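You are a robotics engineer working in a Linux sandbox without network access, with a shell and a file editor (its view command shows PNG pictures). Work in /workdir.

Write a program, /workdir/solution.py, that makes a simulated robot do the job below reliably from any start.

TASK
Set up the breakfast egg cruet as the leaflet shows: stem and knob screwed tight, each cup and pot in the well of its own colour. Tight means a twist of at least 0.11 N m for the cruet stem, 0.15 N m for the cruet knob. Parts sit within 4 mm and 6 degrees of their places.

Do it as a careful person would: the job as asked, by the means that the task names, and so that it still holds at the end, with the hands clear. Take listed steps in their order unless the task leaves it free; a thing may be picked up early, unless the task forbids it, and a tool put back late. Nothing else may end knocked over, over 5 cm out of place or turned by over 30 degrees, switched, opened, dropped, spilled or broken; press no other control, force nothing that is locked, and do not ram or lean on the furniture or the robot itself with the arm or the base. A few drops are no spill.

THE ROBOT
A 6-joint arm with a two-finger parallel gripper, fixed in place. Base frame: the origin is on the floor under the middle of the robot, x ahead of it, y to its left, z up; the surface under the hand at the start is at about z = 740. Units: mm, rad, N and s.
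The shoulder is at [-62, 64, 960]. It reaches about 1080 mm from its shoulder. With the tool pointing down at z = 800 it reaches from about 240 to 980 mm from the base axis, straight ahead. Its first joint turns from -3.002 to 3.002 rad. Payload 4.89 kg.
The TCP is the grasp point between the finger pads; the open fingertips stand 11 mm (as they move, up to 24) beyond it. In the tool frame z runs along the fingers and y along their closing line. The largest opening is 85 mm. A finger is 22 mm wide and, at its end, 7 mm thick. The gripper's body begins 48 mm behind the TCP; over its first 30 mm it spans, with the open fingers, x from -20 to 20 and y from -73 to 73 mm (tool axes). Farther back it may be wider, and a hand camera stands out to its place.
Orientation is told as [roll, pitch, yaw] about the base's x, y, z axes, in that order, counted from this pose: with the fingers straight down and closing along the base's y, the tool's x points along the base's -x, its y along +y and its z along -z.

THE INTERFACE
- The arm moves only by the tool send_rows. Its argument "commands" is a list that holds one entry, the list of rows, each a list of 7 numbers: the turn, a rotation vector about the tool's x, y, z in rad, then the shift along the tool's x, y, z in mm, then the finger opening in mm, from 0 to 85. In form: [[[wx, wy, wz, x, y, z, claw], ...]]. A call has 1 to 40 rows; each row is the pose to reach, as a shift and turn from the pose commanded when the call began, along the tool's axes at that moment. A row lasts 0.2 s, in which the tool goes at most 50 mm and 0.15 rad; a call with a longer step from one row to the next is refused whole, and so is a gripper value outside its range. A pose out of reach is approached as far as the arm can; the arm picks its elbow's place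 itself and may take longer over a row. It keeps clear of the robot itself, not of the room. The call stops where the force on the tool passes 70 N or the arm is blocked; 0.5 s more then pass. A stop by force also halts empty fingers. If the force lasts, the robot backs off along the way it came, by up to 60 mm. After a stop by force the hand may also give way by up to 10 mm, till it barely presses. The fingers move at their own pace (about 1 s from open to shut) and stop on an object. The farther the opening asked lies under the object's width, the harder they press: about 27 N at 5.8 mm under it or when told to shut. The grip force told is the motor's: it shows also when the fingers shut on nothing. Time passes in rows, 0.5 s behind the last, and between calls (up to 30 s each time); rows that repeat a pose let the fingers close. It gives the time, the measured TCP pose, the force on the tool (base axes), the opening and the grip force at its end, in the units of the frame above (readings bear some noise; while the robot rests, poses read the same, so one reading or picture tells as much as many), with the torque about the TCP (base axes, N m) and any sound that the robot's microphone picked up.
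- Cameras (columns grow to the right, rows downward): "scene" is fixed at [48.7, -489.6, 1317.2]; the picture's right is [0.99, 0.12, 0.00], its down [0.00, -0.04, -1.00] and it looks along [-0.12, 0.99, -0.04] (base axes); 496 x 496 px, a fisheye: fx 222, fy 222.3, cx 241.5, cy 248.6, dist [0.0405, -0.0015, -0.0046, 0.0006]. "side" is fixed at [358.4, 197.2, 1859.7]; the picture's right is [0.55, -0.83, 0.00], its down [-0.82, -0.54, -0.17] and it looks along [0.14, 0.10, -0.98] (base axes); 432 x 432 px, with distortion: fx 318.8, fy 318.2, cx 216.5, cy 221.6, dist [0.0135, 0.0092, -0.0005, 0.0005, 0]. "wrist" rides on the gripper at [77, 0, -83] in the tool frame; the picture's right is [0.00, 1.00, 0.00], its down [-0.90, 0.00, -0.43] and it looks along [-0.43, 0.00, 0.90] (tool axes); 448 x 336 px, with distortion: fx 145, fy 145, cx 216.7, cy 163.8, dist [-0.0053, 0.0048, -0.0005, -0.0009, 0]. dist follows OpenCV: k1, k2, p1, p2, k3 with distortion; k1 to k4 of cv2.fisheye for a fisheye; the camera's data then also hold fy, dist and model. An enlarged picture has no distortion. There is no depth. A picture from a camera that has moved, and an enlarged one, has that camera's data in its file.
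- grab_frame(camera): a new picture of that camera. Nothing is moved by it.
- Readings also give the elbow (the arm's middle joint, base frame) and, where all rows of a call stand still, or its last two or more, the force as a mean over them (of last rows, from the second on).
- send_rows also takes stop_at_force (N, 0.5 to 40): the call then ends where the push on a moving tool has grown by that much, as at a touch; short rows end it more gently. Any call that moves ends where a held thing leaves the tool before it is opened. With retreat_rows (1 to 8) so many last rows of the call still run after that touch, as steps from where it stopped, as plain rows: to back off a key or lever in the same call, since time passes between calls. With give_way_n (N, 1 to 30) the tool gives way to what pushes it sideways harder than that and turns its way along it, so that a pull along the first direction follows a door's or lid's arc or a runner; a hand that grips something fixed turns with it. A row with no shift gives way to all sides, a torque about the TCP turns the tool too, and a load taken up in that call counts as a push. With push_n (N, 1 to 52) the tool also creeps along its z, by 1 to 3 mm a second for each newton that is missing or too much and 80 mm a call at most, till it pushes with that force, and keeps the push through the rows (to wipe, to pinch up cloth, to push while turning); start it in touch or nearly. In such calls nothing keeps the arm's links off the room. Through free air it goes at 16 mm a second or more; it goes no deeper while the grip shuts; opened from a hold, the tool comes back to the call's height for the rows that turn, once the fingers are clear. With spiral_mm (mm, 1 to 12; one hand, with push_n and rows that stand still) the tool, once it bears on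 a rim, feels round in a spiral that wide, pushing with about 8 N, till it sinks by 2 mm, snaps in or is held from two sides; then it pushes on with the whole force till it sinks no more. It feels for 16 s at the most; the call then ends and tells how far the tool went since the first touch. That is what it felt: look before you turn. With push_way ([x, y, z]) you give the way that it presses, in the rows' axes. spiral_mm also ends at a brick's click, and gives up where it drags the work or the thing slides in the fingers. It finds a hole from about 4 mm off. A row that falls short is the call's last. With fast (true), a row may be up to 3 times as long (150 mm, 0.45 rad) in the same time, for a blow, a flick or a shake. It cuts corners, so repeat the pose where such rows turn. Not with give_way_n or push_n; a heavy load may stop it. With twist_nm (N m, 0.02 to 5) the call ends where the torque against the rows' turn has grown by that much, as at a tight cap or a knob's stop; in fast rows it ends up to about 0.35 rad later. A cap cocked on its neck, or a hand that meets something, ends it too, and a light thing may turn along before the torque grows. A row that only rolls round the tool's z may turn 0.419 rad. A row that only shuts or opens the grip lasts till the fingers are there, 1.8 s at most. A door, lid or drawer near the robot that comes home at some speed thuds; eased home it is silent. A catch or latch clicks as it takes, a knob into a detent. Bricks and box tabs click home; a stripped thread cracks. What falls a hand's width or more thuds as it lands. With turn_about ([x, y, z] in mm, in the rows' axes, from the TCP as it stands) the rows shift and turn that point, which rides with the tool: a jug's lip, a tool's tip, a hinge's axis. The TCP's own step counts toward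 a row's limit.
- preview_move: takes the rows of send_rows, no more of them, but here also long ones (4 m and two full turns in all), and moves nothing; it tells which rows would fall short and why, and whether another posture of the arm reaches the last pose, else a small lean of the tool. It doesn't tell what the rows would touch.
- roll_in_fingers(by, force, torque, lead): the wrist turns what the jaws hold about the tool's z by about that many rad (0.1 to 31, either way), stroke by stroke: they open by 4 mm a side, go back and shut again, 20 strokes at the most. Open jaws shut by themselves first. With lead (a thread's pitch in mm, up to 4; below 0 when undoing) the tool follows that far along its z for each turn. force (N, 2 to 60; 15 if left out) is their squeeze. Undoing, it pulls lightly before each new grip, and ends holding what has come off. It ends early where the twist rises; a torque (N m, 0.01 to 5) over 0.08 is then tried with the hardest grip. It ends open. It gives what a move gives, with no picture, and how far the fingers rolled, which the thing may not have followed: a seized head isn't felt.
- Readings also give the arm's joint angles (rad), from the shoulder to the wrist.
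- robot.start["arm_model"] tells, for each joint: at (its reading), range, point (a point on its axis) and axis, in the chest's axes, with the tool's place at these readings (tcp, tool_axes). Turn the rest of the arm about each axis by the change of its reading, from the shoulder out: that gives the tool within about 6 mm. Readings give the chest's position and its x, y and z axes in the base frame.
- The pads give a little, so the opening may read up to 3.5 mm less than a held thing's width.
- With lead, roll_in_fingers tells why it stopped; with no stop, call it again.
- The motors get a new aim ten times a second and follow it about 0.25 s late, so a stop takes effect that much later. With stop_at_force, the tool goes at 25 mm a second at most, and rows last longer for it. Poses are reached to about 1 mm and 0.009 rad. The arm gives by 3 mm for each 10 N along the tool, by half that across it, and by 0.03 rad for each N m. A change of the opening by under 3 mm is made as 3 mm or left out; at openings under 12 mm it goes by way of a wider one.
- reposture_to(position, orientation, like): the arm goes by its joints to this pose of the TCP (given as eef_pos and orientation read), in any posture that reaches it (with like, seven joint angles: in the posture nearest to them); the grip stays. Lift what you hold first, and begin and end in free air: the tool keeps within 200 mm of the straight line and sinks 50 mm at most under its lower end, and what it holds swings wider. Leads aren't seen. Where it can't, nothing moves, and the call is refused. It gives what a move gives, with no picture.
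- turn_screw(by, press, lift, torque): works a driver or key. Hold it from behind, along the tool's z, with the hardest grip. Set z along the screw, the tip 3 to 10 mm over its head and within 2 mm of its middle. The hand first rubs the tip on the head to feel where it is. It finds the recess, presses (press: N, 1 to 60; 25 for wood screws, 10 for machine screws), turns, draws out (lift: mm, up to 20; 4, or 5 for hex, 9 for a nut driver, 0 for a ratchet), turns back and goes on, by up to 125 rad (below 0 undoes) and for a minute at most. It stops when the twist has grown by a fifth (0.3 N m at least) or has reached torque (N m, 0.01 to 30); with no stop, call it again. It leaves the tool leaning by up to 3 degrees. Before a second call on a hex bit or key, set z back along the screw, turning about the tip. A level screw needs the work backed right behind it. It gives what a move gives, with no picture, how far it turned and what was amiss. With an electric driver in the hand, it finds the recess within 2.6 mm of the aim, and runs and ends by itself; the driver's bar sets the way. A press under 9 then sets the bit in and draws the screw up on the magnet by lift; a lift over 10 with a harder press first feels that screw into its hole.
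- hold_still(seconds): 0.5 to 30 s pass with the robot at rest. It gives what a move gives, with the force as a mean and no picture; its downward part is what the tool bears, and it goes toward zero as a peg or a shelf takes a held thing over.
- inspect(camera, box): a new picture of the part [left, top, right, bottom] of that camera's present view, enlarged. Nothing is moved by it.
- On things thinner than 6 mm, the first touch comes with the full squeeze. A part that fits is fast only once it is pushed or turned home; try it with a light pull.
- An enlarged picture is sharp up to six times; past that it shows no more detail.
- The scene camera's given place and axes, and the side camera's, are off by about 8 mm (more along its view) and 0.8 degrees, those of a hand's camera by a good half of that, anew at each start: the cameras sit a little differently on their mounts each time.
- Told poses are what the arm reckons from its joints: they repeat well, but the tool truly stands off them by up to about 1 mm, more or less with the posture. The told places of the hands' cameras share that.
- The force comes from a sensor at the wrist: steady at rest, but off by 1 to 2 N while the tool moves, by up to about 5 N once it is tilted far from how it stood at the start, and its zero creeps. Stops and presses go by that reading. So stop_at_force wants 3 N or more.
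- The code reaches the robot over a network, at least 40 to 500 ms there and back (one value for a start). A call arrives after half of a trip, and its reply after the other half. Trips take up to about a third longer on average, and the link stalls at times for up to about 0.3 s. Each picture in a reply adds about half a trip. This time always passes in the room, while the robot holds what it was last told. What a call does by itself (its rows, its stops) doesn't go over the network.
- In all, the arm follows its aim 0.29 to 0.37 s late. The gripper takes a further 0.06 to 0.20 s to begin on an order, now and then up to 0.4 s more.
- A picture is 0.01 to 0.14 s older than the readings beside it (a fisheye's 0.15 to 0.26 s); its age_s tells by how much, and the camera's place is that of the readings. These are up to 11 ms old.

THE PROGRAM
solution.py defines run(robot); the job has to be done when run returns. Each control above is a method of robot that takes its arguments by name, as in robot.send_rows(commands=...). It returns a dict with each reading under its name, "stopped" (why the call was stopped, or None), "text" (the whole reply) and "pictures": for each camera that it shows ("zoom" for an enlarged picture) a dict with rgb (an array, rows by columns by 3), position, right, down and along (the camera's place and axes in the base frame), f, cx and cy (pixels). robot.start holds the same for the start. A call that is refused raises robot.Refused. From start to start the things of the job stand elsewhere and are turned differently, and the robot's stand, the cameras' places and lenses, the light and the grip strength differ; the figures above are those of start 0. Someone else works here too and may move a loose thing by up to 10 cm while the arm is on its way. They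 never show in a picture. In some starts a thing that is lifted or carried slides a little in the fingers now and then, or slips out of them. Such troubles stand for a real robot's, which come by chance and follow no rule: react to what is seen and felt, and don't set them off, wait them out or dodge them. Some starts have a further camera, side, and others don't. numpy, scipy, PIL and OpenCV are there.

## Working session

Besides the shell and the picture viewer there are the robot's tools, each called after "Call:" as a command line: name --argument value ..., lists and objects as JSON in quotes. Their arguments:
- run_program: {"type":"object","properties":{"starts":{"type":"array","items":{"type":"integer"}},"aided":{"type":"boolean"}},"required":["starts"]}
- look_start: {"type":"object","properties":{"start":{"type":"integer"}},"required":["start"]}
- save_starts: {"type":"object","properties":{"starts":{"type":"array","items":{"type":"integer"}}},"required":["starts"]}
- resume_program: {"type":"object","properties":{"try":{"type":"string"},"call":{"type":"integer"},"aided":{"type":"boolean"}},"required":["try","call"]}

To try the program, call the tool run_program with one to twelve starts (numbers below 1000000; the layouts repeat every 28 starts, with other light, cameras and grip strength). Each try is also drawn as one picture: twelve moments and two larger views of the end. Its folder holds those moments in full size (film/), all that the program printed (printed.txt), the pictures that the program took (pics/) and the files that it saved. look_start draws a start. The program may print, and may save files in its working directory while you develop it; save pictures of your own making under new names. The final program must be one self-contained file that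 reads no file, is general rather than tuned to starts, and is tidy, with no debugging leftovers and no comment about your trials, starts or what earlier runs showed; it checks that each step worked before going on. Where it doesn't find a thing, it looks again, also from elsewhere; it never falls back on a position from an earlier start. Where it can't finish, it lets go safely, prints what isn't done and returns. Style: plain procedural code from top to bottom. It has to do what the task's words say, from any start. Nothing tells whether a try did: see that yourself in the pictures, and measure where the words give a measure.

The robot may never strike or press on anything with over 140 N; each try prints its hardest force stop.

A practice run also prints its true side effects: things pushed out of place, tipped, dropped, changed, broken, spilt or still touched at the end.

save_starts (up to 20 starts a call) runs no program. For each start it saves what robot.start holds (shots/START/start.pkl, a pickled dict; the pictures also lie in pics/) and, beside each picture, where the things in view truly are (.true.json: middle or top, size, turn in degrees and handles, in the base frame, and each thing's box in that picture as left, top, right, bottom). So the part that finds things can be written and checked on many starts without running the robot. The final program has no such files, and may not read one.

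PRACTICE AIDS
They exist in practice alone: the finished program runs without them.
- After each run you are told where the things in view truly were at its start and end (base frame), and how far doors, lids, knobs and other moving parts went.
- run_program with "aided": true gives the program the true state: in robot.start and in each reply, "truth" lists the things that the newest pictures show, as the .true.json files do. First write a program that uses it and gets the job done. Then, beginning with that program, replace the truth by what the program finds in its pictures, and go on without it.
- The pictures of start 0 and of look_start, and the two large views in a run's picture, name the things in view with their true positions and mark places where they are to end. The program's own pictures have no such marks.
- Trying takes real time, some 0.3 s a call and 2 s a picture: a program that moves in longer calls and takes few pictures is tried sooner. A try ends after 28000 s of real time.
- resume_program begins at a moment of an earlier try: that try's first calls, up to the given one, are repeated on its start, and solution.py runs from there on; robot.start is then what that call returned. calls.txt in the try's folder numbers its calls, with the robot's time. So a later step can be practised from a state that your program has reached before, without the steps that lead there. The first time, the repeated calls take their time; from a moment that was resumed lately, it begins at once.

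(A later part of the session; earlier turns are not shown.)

View /workdir/v/a.png

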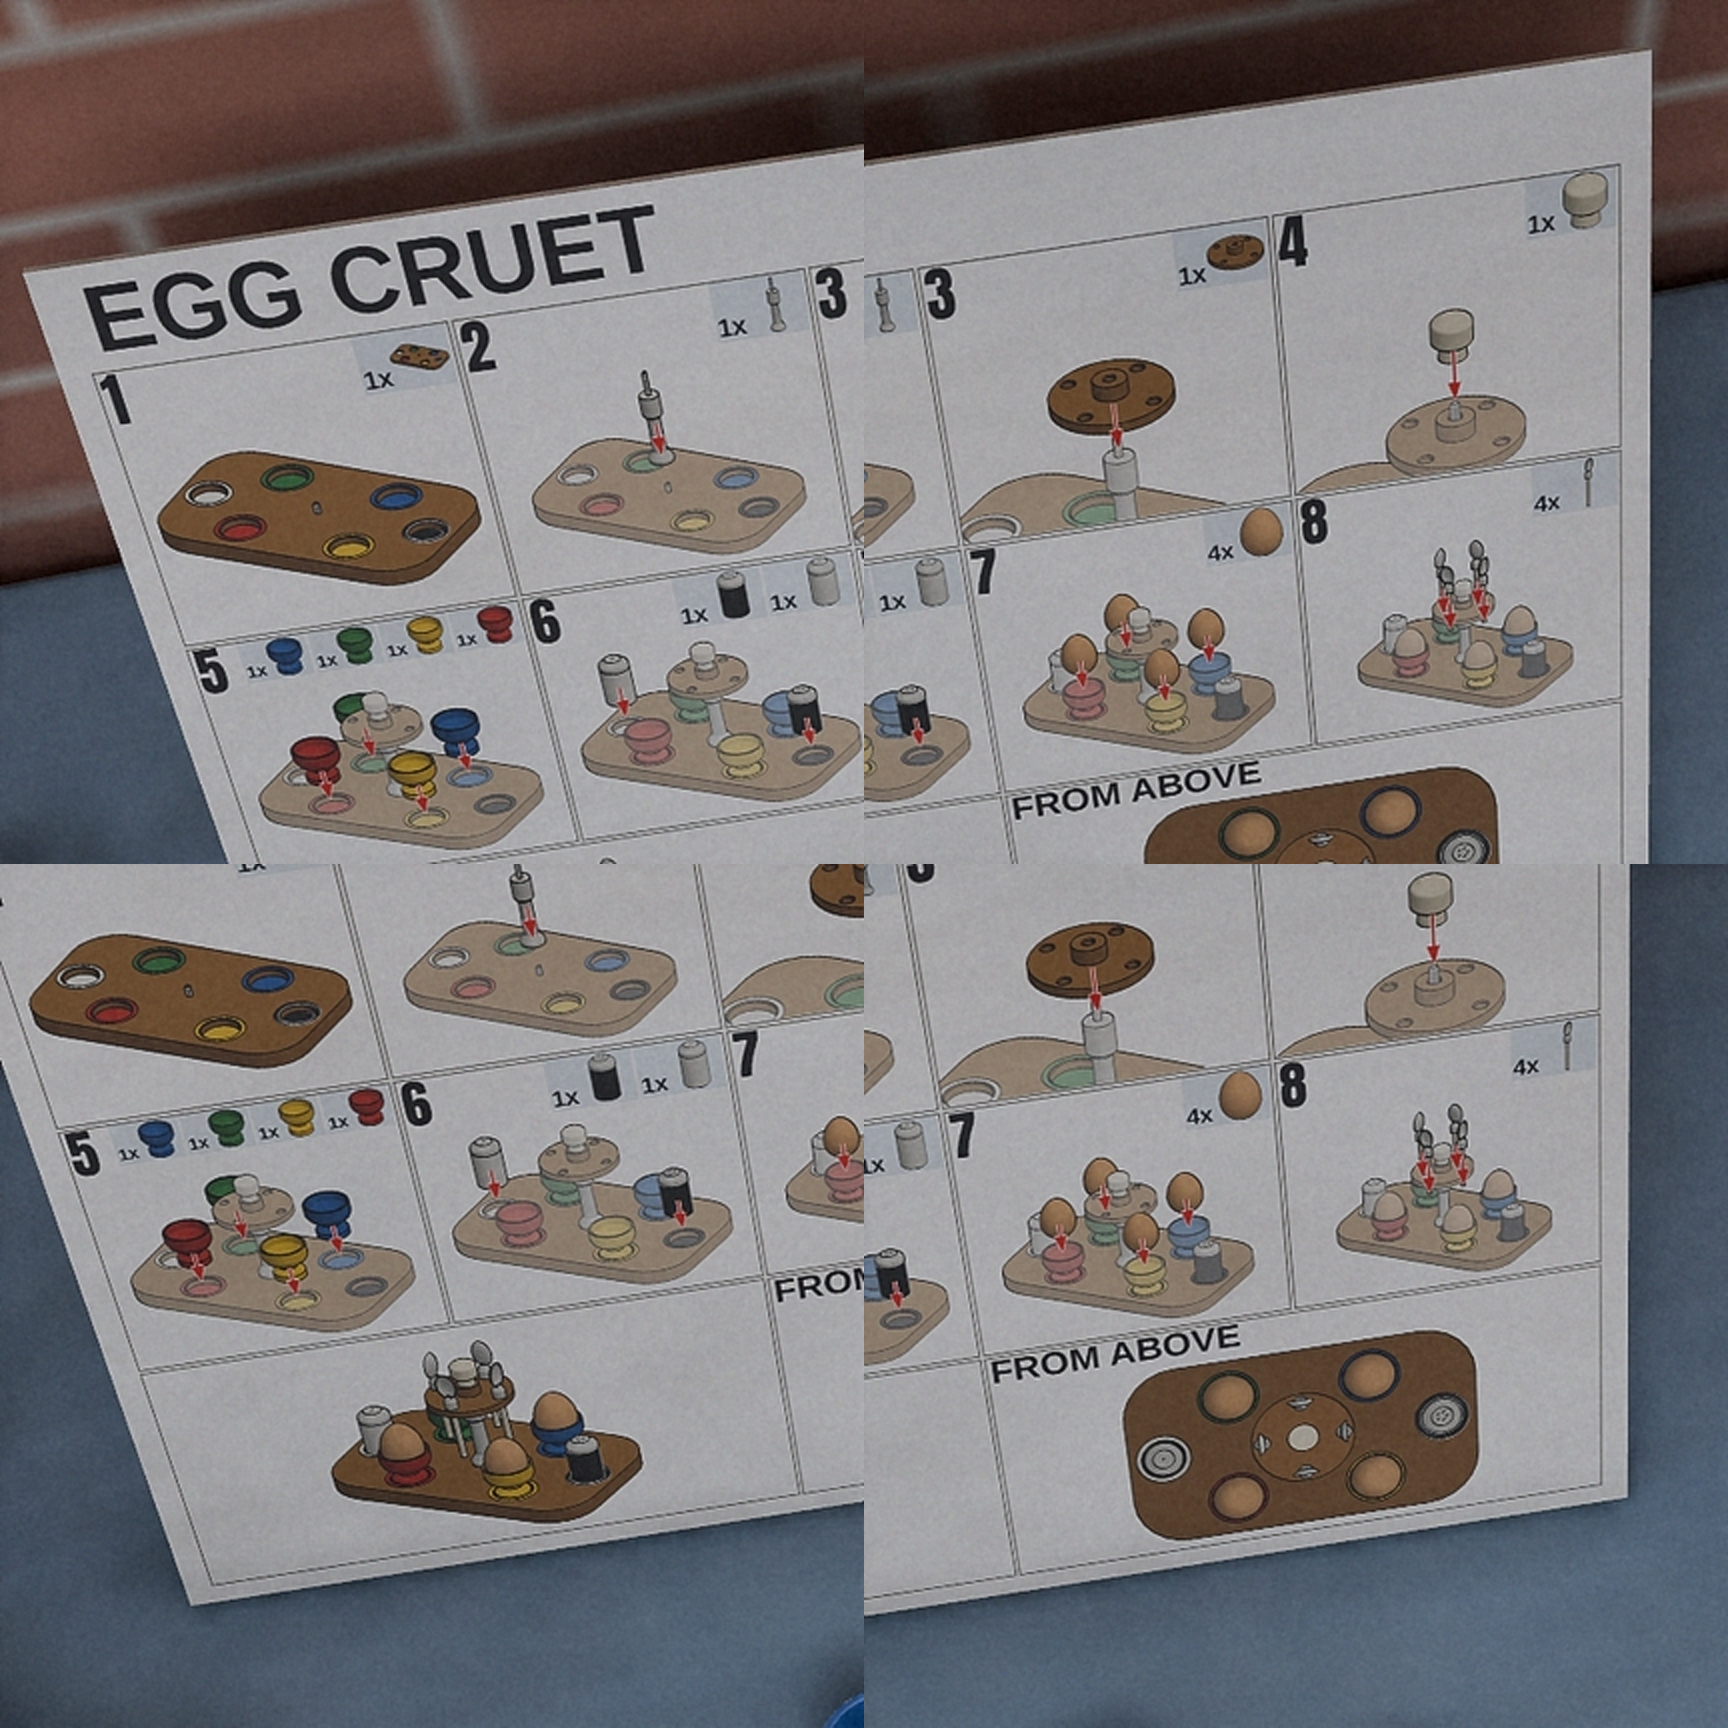

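View /workdir/v/b.png

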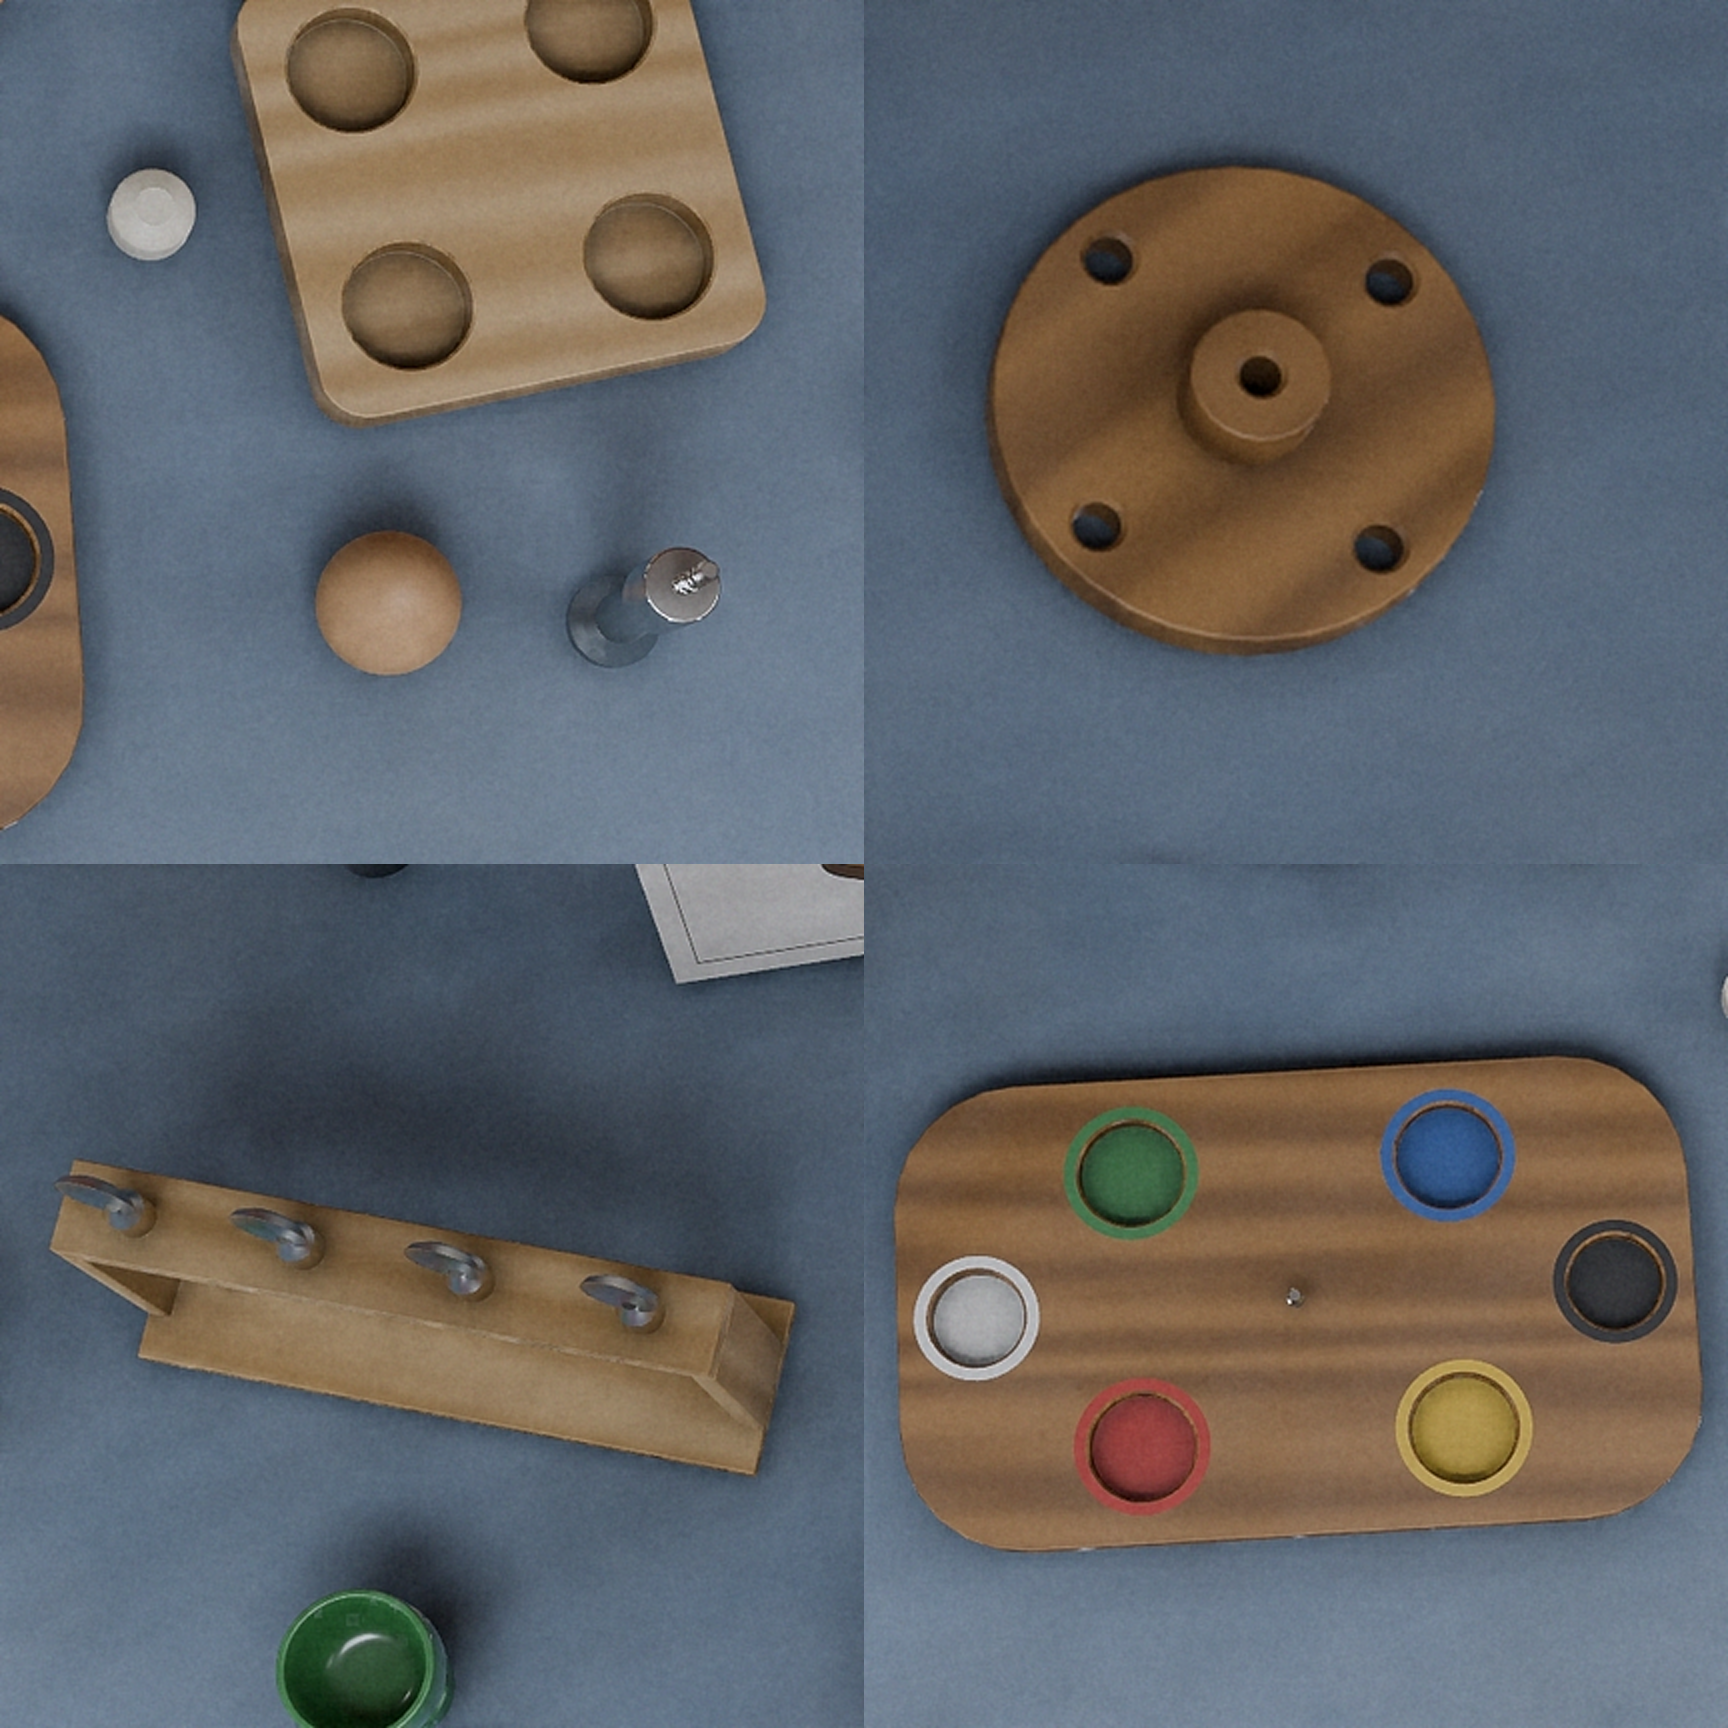

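```bash
cd /workdir; cat > devlib.py <<'E'
import time, pickle, numpy as np, cv2
from scipy.spatial.transform import Rotation as Rot
R0=np.diag([-1.,1,-1])
CAM_P=np.array([77.,0,-83])
class Arm:
    def __init__(s,robot):
        s.r=robot; s.last=robot.start; s.gap=85.; s.shots=[]
    def pose(s):
        return np.array(s.last['eef_pos'],float), Rot.from_euler('xyz',s.last['orientation']).as_matrix()@R0
    def keep(s,r,tag=''):
        if 'eef_pos' in r: s.last=r
        print(tag, 't',r.get('time_s'),r.get('eef_pos'),r.get('orientation'),'F',r.get('wrist_force'),'T',r.get('ft_torque'),'gap',r.get('finger_gap'),r.get('gripper_force'),'stop',r.get('stopped'),list(r.get('pictures',{})),flush=True)
        return r
    def move(s,p=None,R=None,gap=None,step=45,hold=0,tag='move',**kw):
        p0,Ra=s.pose()
        p=p0 if p is None else np.array(p,float); R=Ra if R is None else R
        if gap is not None: s.gap=gap
        d=Ra.T@(p-p0); w=Rot.from_matrix(Ra.T@R).as_rotvec()
        n=max(1,int(np.ceil(max(np.linalg.norm(d)/step,np.linalg.norm(w)/0.14))))
        rows=[[*map(float,w*k/n),*map(float,d*k/n),float(s.gap)] for k in range(1,n+1)]
        rows+= [rows[-1]]*hold
        t=time.time()
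        r=s.r.send_rows(commands=[rows],**kw)
        return s.keep(r,tag+' (%.1fs real)'%(time.time()-t))
    def shot(s,name,P=None,half=None):
        t=time.time()
        if P is None:
            r=s.r.grab_frame(camera='wrist'); pic=r['pictures']['wrist']
        else:
            p,R=s.pose(); c=p+R@CAM_P
            A=R@np.array([[0,1,0],[-.9033,0,-.4289],[-.4289,0,.9033]]).T
            q=A.T@(np.array(P)-c); u=216.7+145*q[0]/q[2]; v=163.8+145*q[1]/q[2]
            h=half*145/q[2]
            r=s.r.inspect(camera='wrist',box=[int(u-h*4/3),int(v-h),int(u+h*4/3),int(v+h)]); pic=r['pictures']['zoom']
        print('shot',name,'%.1fs'%(time.time()-t),r['text'][:200].replace('\n','|'),pic['rgb'].shape,pic['f'])
        s.shots.append((name,pic,s.last['eef_pos'],s.last['orientation']))
        pickle.dump(s.shots,open('shots.pkl','wb'))
        return pic
def down(yaw,tilt=0.):
    return Rot.from_euler('z',yaw).as_matrix()@Rot.from_euler('y',-tilt).as_matrix()@R0
E
cat > solution.py <<'E'
import sys; sys.path.insert(0,'/workdir')
from devlib import *
def run(robot):
    a=Arm(robot)
    r=a.move([400,300,1000],down(0)); print(r['text'])
    a.move([450,327,950],down(0.6)); a.shot('base_full'); a.shot('base',[450,327,758],110)
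    r=robot.hold_still(seconds=0.5); a.keep(r); print(r['text'])
    a.move([450,327,950],down(0.6))
    a.move([450,327,950],down(0.6),hold=2)
    a.move([640,20,950],down(0.0)); a.shot('right_full')
    r=robot.grab_frame(camera='wrist'); print(r.keys(), r['text'])
E
```

```text
(no output)
```

Call:
run_program --starts '[0]' --aided true

```text
start 0: the program ran to its end; ended at 11 s after 10 calls; force stops 0; side effects: none; picture: runs/004_start0/film.png
truly, at the start (base frame, mm): cruet base middle [450.0, 327.0, 755.0], turned -53.0 degrees; spoon ring middle [890.0, 212.0, 750.0], turned 164.0 degrees; red egg cup middle [243.0, 508.0, 763.0], turned 47.0 degrees; boiled egg middle [734.0, -16.0, 768.0], turned 37.0 degrees; egg spoon middle [373.0, 724.0, 812.0], turned -68.0 degrees; yellow egg cup middle [288.0, 794.0, 763.0], turned 148.0 degrees; boiled egg middle [671.0, 343.0, 768.0], turned -127.0 degrees; egg spoon middle [393.0, 674.0, 812.0], turned -68.0 degrees; green egg cup middle [294.0, 597.0, 763.0], turned 51.0 degrees; boiled egg middle [574.0, 124.0, 768.0], turned -102.0 degrees; egg spoon middle [413.0, 624.0, 812.0], turned -68.0 degrees; blue egg cup middle [614.0, 424.0, 763.0], turned -117.0 degrees; boiled egg middle [852.0, 46.0, 768.0], turned 40.0 degrees; egg spoon middle [434.0, 574.0, 812.0], turned -68.0 degrees; salt pot middle [156.0, 474.0, 770.0], turned 99.0 degrees; pepper pot middle [527.0, 780.0, 770.0], turned -124.0 degrees
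truly, at the end (base frame, mm): cruet base middle [450.0, 327.0, 755.0], turned -53.0 degrees; spoon ring middle [890.0, 212.0, 750.0], turned 164.0 degrees; red egg cup middle [243.0, 508.0, 763.0], turned 47.0 degrees; boiled egg middle [734.0, -16.0, 768.0], turned 37.0 degrees; egg spoon middle [373.0, 724.0, 812.0], turned -68.0 degrees; yellow egg cup middle [288.0, 794.0, 763.0], turned 148.0 degrees; boiled egg middle [671.0, 343.0, 768.0], turned -127.0 degrees; egg spoon middle [393.0, 674.0, 812.0], turned -68.0 degrees; green egg cup middle [294.0, 597.0, 763.0], turned 51.0 degrees; boiled egg middle [574.0, 124.0, 768.0], turned -102.0 degrees; egg spoon middle [413.0, 624.0, 812.0], turned -68.0 degrees; blue egg cup middle [614.0, 424.0, 763.0], turned -117.0 degrees; boiled egg middle [852.0, 46.0, 768.0], turned 40.0 degrees; egg spoon middle [434.0, 574.0, 812.0], turned -68.0 degrees; pepper pot middle [527.0, 780.0, 770.0], turned -124.0 degrees; cruet stem middle [611.0, 62.0, 800.0], turned -46.0 degrees
move (5.8s real) t 2.2 [400.0, 299.3, 1000.4] [0.003, 0.002, 0.0] F [-0.4, -0.5, 0.1] T [0.06, -0.06, -0.03] gap 85.2 0.2 stop None []
time_s: 2.2
eef_pos: [400.0, 299.3, 1000.4]
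orientation: [0.003, 0.002, 0.0]
wrist_force: [-0.4, -0.5, 0.1]
ft_torque: [0.06, -0.06, -0.03]
finger_gap: 85.2
gripper_force: 0.2
joint angles: [0.421, -0.077, 0.0, 2.018, 1.939, 1.567, 0.421]
elbow: [27.1, -7.1, 1384.1]
joints allow a turn about the tool's z of: [2.618, -3.491]
chest position: [0.0, 0.0, 960.3]
chest axes: [[1.0, -0.0001, 0.0], [0.0001, 1.0, 0.0], [0.0, 0.0, 1.0]]
move (4.3s real) t 3.9 [449.9, 327.4, 949.9] [-0.003, 0.005, 0.599] F [0.0, -0.4, 0.1] T [0.04, 0.01, 0.0] gap 85.2 0.1 stop None []
shot base_full 1.7s taken (336, 448, 3) 145.0
shot base 1.3s 2.94 times; it has an f, cx and cy of its own (333, 448, 3) 426.5
 t 5.5 [449.9, 327.4, 949.9] [-0.003, 0.003, 0.597] F [-0.1, 0.0, -0.2] T [-0.03, 0.01, 0.0] gap 85.2 0.1 stop None []
time_s: 5.5
eef_pos: [449.9, 327.4, 949.9]
orientation: [-0.003, 0.003, 0.597]
wrist_force: [-0.1, 0.0, -0.2]
mean force: [-0.08, -0.13, 0.1]
ft_torque: [-0.03, 0.01, 0.0]
finger_gap: 85.2
gripper_force: 0.1
joint angles: [0.435, 0.115, 0.0, 1.96, 2.073, 1.576, -0.162]
elbow: [102.1, 27.1, 1382.0]
chest position: [0.0, 0.0, 960.3]
chest axes: [[1.0, 0.0, 0.0], [0.0, 1.0, 0.0], [0.0, 0.0, 1.0]]
move (3.5s real) t 6.5 [449.9, 327.3, 949.9] [0.003, -0.002, 0.606] F [-0.2, -0.4, -0.1] T [0.04, -0.02, 0.01] gap 85.2 0.1 stop None []
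move (3.0s real) t 7.9 [449.9, 327.4, 949.9] [-0.004, 0.004, 0.597] F [-0.5, 0.0, 0.4] T [-0.02, -0.07, 0.01] gap 85.2 0.1 stop None []
move (7.0s real) t 10.6 [640.1, 19.0, 949.7] [0.007, -0.002, 0.002] F [-0.4, -0.5, -0.1] T [0.05, -0.04, 0.0] gap 85.2 0.1 stop None []
shot right_full 2.0s taken (336, 448, 3) 145.0
dict_keys(['stopped', 'text', 'taken', 'truth', 'pictures']) taken
```

```bash
cd /workdir; ls runs/004_start0/pics; cat runs/004_start0/calls.txt; cat > sheet.py <<'E'
import sys,cv2,numpy as np,glob
def sheet(fs,out,cols=2,scale=2,label=True):
    ims=[]
    for f in fs:
        im=cv2.imread(f) if isinstance(f,str) else f
        im=cv2.resize(im,None,fx=scale,fy=scale,interpolation=cv2.INTER_CUBIC if scale>1 else cv2.INTER_AREA)
        if label and isinstance(f,str): cv2.putText(im,f.split('/')[-1][:-4],(5,18),0,0.55,(0,255,255),1)
        ims.append(im)
    H=max(i.shape[0] for i in ims); W=max(i.shape[1] for i in ims)
    rows=(len(ims)+cols-1)//cols
    S=np.zeros((rows*H,cols*W,3),np.uint8)
    for k,i in enumerate(ims):
        S[k//cols*H:k//cols*H+i.shape[0],k%cols*W:k%cols*W+i.shape[1]]=i
    cv2.imwrite(out,S)
if __name__=='__main__':
    sheet(sys.argv[4:],sys.argv[1],int(sys.argv[2]),float(sys.argv[3]))
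E
python3 sheet.py v/a.png 2 1.7 runs/004_start0/pics/00[1-9]*.png; cat runs/004_start0/pics/00[1-9]*.json
```

```text
000_scene.json
000_scene.png
000_side.json
000_side.png
000_wrist.json
000_wrist.png
003_wrist.json
003_wrist.png
004_zoom.json
004_zoom.png
011_wrist.json
011_wrist.png
012_wrist.json
012_wrist.png
1 2.2 s send_rows
2 3.9 s send_rows
3 4.1 s grab_frame
4 4.3 s inspect
5 5.5 s hold_still
6 6.5 s send_rows
7 7.9 s send_rows
8 10.6 s send_rows
9 10.8 s grab_frame
10 11.0 s grab_frame
{"position": [386.8, 284.3, 1033.4], "right": [-0.564, 0.8258, -0.0033], "down": [0.7463, 0.5115, 0.4258], "along": [0.3533, 0.2377, -0.9048], "f": 145.0, "cx": 216.7, "cy": 163.8, "fy": 145.0, "dist": [-0.0053, 0.0048, -0.0005, -0.0009, 0], "model": "radial", "age_s": 0.031}{"position": [386.8, 284.4, 1033.3], "right": [-0.5631, 0.8264, -0.0032], "down": [0.7467, 0.5106, 0.4264], "along": [0.354, 0.2377, -0.9045], "f": 426.5, "cx": 224.1, "cy": 240.7, "age_s": 0.047}
```

View /workdir/v/a.png

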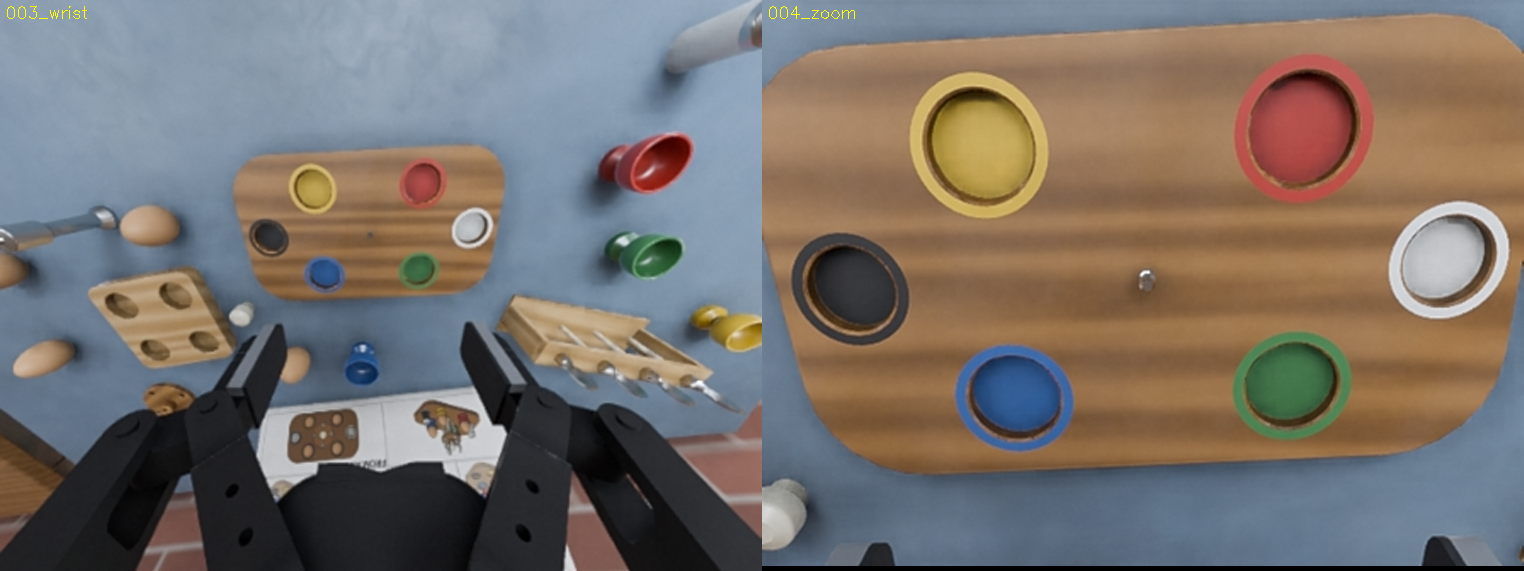

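View /workdir/runs/004_start0/film.png

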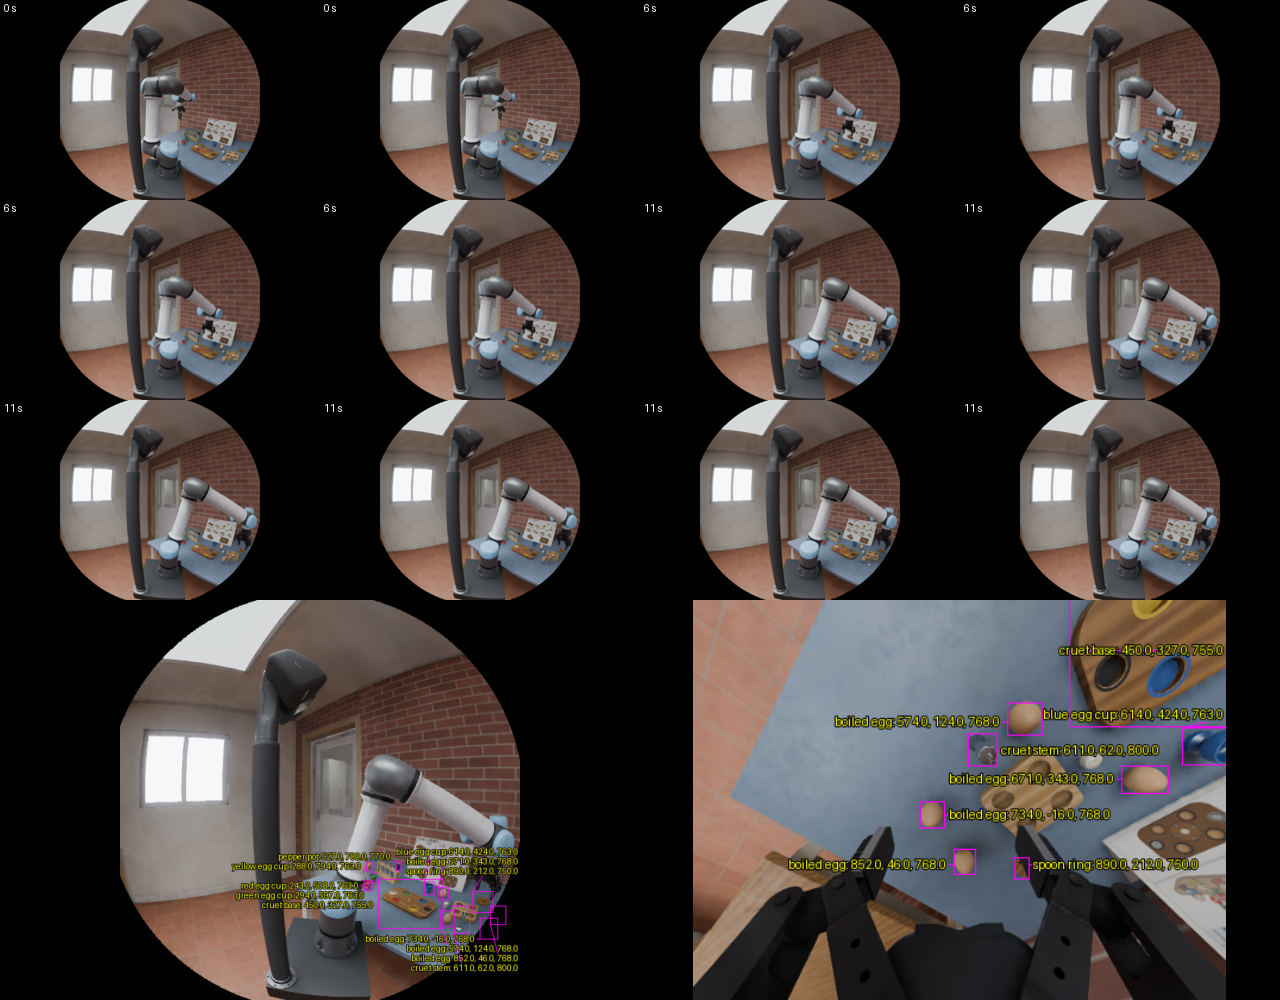

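```bash
cd /workdir; python3 - <<'E'
import re
s=open('devlib.py').read()
s=s.replace("s.gap=85.; s.shots=[]","s.gap=85.; s.shots=[]; s.cmd=s.pose()")
s=s.replace("        p0,Ra=s.pose()\n        p=p0","        p0,Ra=s.cmd\n        p=p0")
s=s.replace("        return s.keep(r,tag+' (%.1fs real)'%(time.time()-t))","""        s.keep(r,tag+' (%.1fs real)'%(time.time()-t))
        pm,Rm=s.pose(); print('    err',(pm-p).round(1),Rot.from_matrix(Rm@R.T).as_rotvec().round(4))
        s.cmd=(p,R) if not r['stopped'] and not kw.get('push_n') else (pm,R)
        return r""")
open('devlib.py','w').write(s)
import json,numpy as np
j=json.load(open('runs/003_start0/pics/005_zoom.json'))
d=np.array(j['along'])+np.array(j['right'])*(76-j['cx'])/j['f']+np.array(j['down'])*(105-j['cy'])/j['f']
p=np.array(j['position']); print(p+d*(762-p[2])/d[2])
d=np.array(j['along'])+np.array(j['right'])*(194-j['cx'])/j['f']+np.array(j['down'])*(301-j['cy'])/j['f']
print(p+d*(765-p[2])/d[2])
E
cat > solution.py <<'E'
import sys; sys.path.insert(0,'/workdir')
from devlib import *
def run(robot):
    a=Arm(robot)
    def side(name,P,yaw,dist,z,half,tilt=0.75,extra=()):
        R=down(yaw,tilt); c=np.array([P[0]-dist*np.cos(yaw),P[1]-dist*np.sin(yaw),z]); p=c-R@CAM_P
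        a.move([p[0],p[1],max(p[2],930)],R); a.move(p,R,hold=1)
        a.shot(name,P,half)
        for n,Q,h in extra: a.shot(n,Q,h)
        a.shot(name+'_full')
        a.move([p[0],p[1],max(p[2],930)],R)
    side('stem',[611,62,800],0.1,190,830,75,extra=[('stemtop',[611,62,840],35),('stemfoot',[611,62,760],35),('egg',[574,124,768],40)])
    side('knob',[642,238,752],0.8,170,830,32)
    side('ring',[890,212,750],0.9,170,830,42)
    side('stud',[450,327,762],0.6,170,830,32,extra=[('well',[450+58*.6-50*.8,327-58*.8-50*.6,758],35)])
    side('cup',[243,508,763],1.5,170,830,38,extra=[('salt',[156,474,770],42)])
    side('spoon',[413,624,815],0.38,190,870,75,extra=[('spoontop',[413,624,850],36)])
    side('spoon_e',[434,574,850],1.85,175,880,33)
E
```

```text
[635.68327805 246.58924577 762.        ]
[572.42472705 122.87096458 765.        ]
```

Call:
run_program --starts '[0]' --aided true

```text
start 0: the program ran to its end; ended at 45 s after 41 calls; force stops 0; side effects: none; picture: runs/005_start0/film.png
truly, at the start (base frame, mm): cruet base middle [450.0, 327.0, 755.0], turned -53.0 degrees; spoon ring middle [890.0, 212.0, 750.0], turned 164.0 degrees; red egg cup middle [243.0, 508.0, 763.0], turned 47.0 degrees; boiled egg middle [734.0, -16.0, 768.0], turned 37.0 degrees; egg spoon middle [373.0, 724.0, 812.0], turned -68.0 degrees; yellow egg cup middle [288.0, 794.0, 763.0], turned 148.0 degrees; boiled egg middle [671.0, 343.0, 768.0], turned -127.0 degrees; egg spoon middle [393.0, 674.0, 812.0], turned -68.0 degrees; green egg cup middle [294.0, 597.0, 763.0], turned 51.0 degrees; boiled egg middle [574.0, 124.0, 768.0], turned -102.0 degrees; egg spoon middle [413.0, 624.0, 812.0], turned -68.0 degrees; blue egg cup middle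 [614.0, 424.0, 763.0], turned -117.0 degrees; boiled egg middle [852.0, 46.0, 768.0], turned 40.0 degrees; egg spoon middle [434.0, 574.0, 812.0], turned -68.0 degrees; salt pot middle [156.0, 474.0, 770.0], turned 99.0 degrees; pepper pot middle [527.0, 780.0, 770.0], turned -124.0 degrees
truly, at the end (base frame, mm): cruet base middle [450.0, 327.0, 755.0], turned -53.0 degrees; spoon ring middle [890.0, 212.0, 750.0], turned 164.0 degrees; red egg cup middle [243.0, 508.0, 763.0], turned 47.0 degrees; boiled egg middle [734.0, -16.0, 768.0], turned 37.0 degrees; egg spoon middle [373.0, 724.0, 812.0], turned -68.0 degrees; yellow egg cup middle [288.0, 794.0, 763.0], turned 148.0 degrees; boiled egg middle [671.0, 343.0, 768.0], turned -127.0 degrees; egg spoon middle [393.0, 674.0, 812.0], turned -68.0 degrees; green egg cup middle [294.0, 597.0, 763.0], turned 51.0 degrees; boiled egg middle [574.0, 124.0, 768.0], turned -102.0 degrees; egg spoon middle [413.0, 624.0, 812.0], turned -68.0 degrees; blue egg cup middle [614.0, 424.0, 763.0], turned -117.0 degrees; boiled egg middle [852.0, 46.0, 768.0], turned 40.0 degrees; egg spoon middle [434.0, 574.0, 812.0], turned -68.0 degrees; salt pot middle [156.0, 474.0, 770.0], turned 99.0 degrees; pepper pot middle [527.0, 780.0, 770.0], turned -124.0 degrees
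, cx and cy of its own (333, 448, 3) 669.9
shot stud_full 1.8s taken (336, 448, 3) 145.0
move (5.2s real) t 26.3 [403.3, 294.6, 930.3] [-0.002, -0.754, 0.599] F [2.1, 0.5, -0.4] T [-0.03, 0.25, 0.02] gap 85.2 0.0 stop None []
    err [ 0.4 -0.2  0.3] [ 0.0011 -0.0041 -0.0024]
move (7.3s real) t 28.7 [239.5, 450.7, 930.0] [0.002, -0.75, 1.494] F [1.6, 1.7, -0.1] T [-0.17, 0.18, 0.11] gap 85.2 0.0 stop None []
    err [ 0.5 -0.4  0. ] [ 0.0001  0.0015 -0.0046]
move (7.6s real) t 31.1 [239.6, 451.0, 822.0] [-0.002, -0.749, 1.501] F [1.2, 1.9, 1.0] T [-0.32, 0.15, 0.06] gap 85.2 0.1 stop None []
    err [ 0.6 -0.1  0.2] [-0.0011 -0.0014 -0.0004]
shot cup 1.6s 5.45 times; it has an f, cx and cy of its own (333, 448, 3) 789.6
shot salt 1.8s 3.91 times; it has an f, cx and cy of its own (333, 448, 3) 566.3
shot cup_full 1.9s taken (336, 448, 3) 145.0
move (5.4s real) t 33.4 [238.9, 451.3, 930.2] [-0.002, -0.749, 1.501] F [1.6, 1.6, -0.9] T [-0.1, 0.18, 0.09] gap 85.2 0.0 stop None []
    err [-0.1  0.2  0.2] [-0.0011 -0.0014 -0.0004]
move (7.4s real) t 35.8 [341.1, 595.7, 930.2] [0.005, -0.747, 0.371] F [2.0, 1.4, -0.5] T [-0.11, 0.19, -0.08] gap 85.2 0.0 stop None []
    err [-0.3  0.3  0.2] [ 0.0023  0.0041 -0.0056]
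move (4.8s real) t 37.2 [341.3, 595.5, 862.0] [0.005, -0.749, 0.375] F [1.6, 0.7, 0.1] T [-0.07, 0.24, -0.03] gap 85.2 0.0 stop None []
    err [-0.1  0.1  0.2] [ 0.003   0.0023 -0.0016]
shot spoon 1.4s 3.02 times; it has an f, cx and cy of its own (333, 448, 3) 437.5
shot spoontop 1.6s 5.82 times; it has an f, cx and cy of its own (333, 448, 3) 843.7
shot spoon_full 1.4s taken (336, 448, 3) 145.0
move (4.1s real) t 39.1 [341.2, 595.7, 930.0] [0.005, -0.747, 0.375] F [2.2, 0.5, -0.6] T [-0.03, 0.24, -0.01] gap 85.2 0.1 stop None []
    err [-0.2  0.3  0. ] [ 0.0023  0.0041 -0.0016]
move (8.2s real) t 42.0 [451.2, 514.6, 930.3] [0.003, -0.75, 1.848] F [1.2, 2.5, 0.0] T [-0.29, 0.14, 0.12] gap 85.2 0.0 stop None []
    err [0.1 0.3 0.3] [-0.0006  0.0021  0.    ]
move (3.6s real) t 43.4 [451.2, 514.9, 872.2] [0.002, -0.749, 1.848] F [0.9, 2.0, 0.0] T [-0.24, 0.12, 0.1] gap 85.2 0.0 stop None []
    err [0.1 0.6 0.4] [-0.0014  0.0011 -0.0006]
shot spoon_e 1.1s 6.04 times; it has an f, cx and cy of its own (333, 448, 3) 875.6
shot spoon_e_full 1.7s taken (336, 448, 3) 145.0
move (3.2s real) t 45.1 [451.4, 514.8, 930.1] [0.002, -0.749, 1.848] F [1.3, 2.0, 0.0] T [-0.23, 0.14, 0.12] gap 85.2 0.0 stop None []
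    err [0.3 0.5 0.1] [-0.0014  0.0011 -0.0006]
```

```bash
cd /workdir; python3 sheet.py v/a.png 3 1.45 runs/005_start0/pics/*zoom.png
```

```text
(no output)
```

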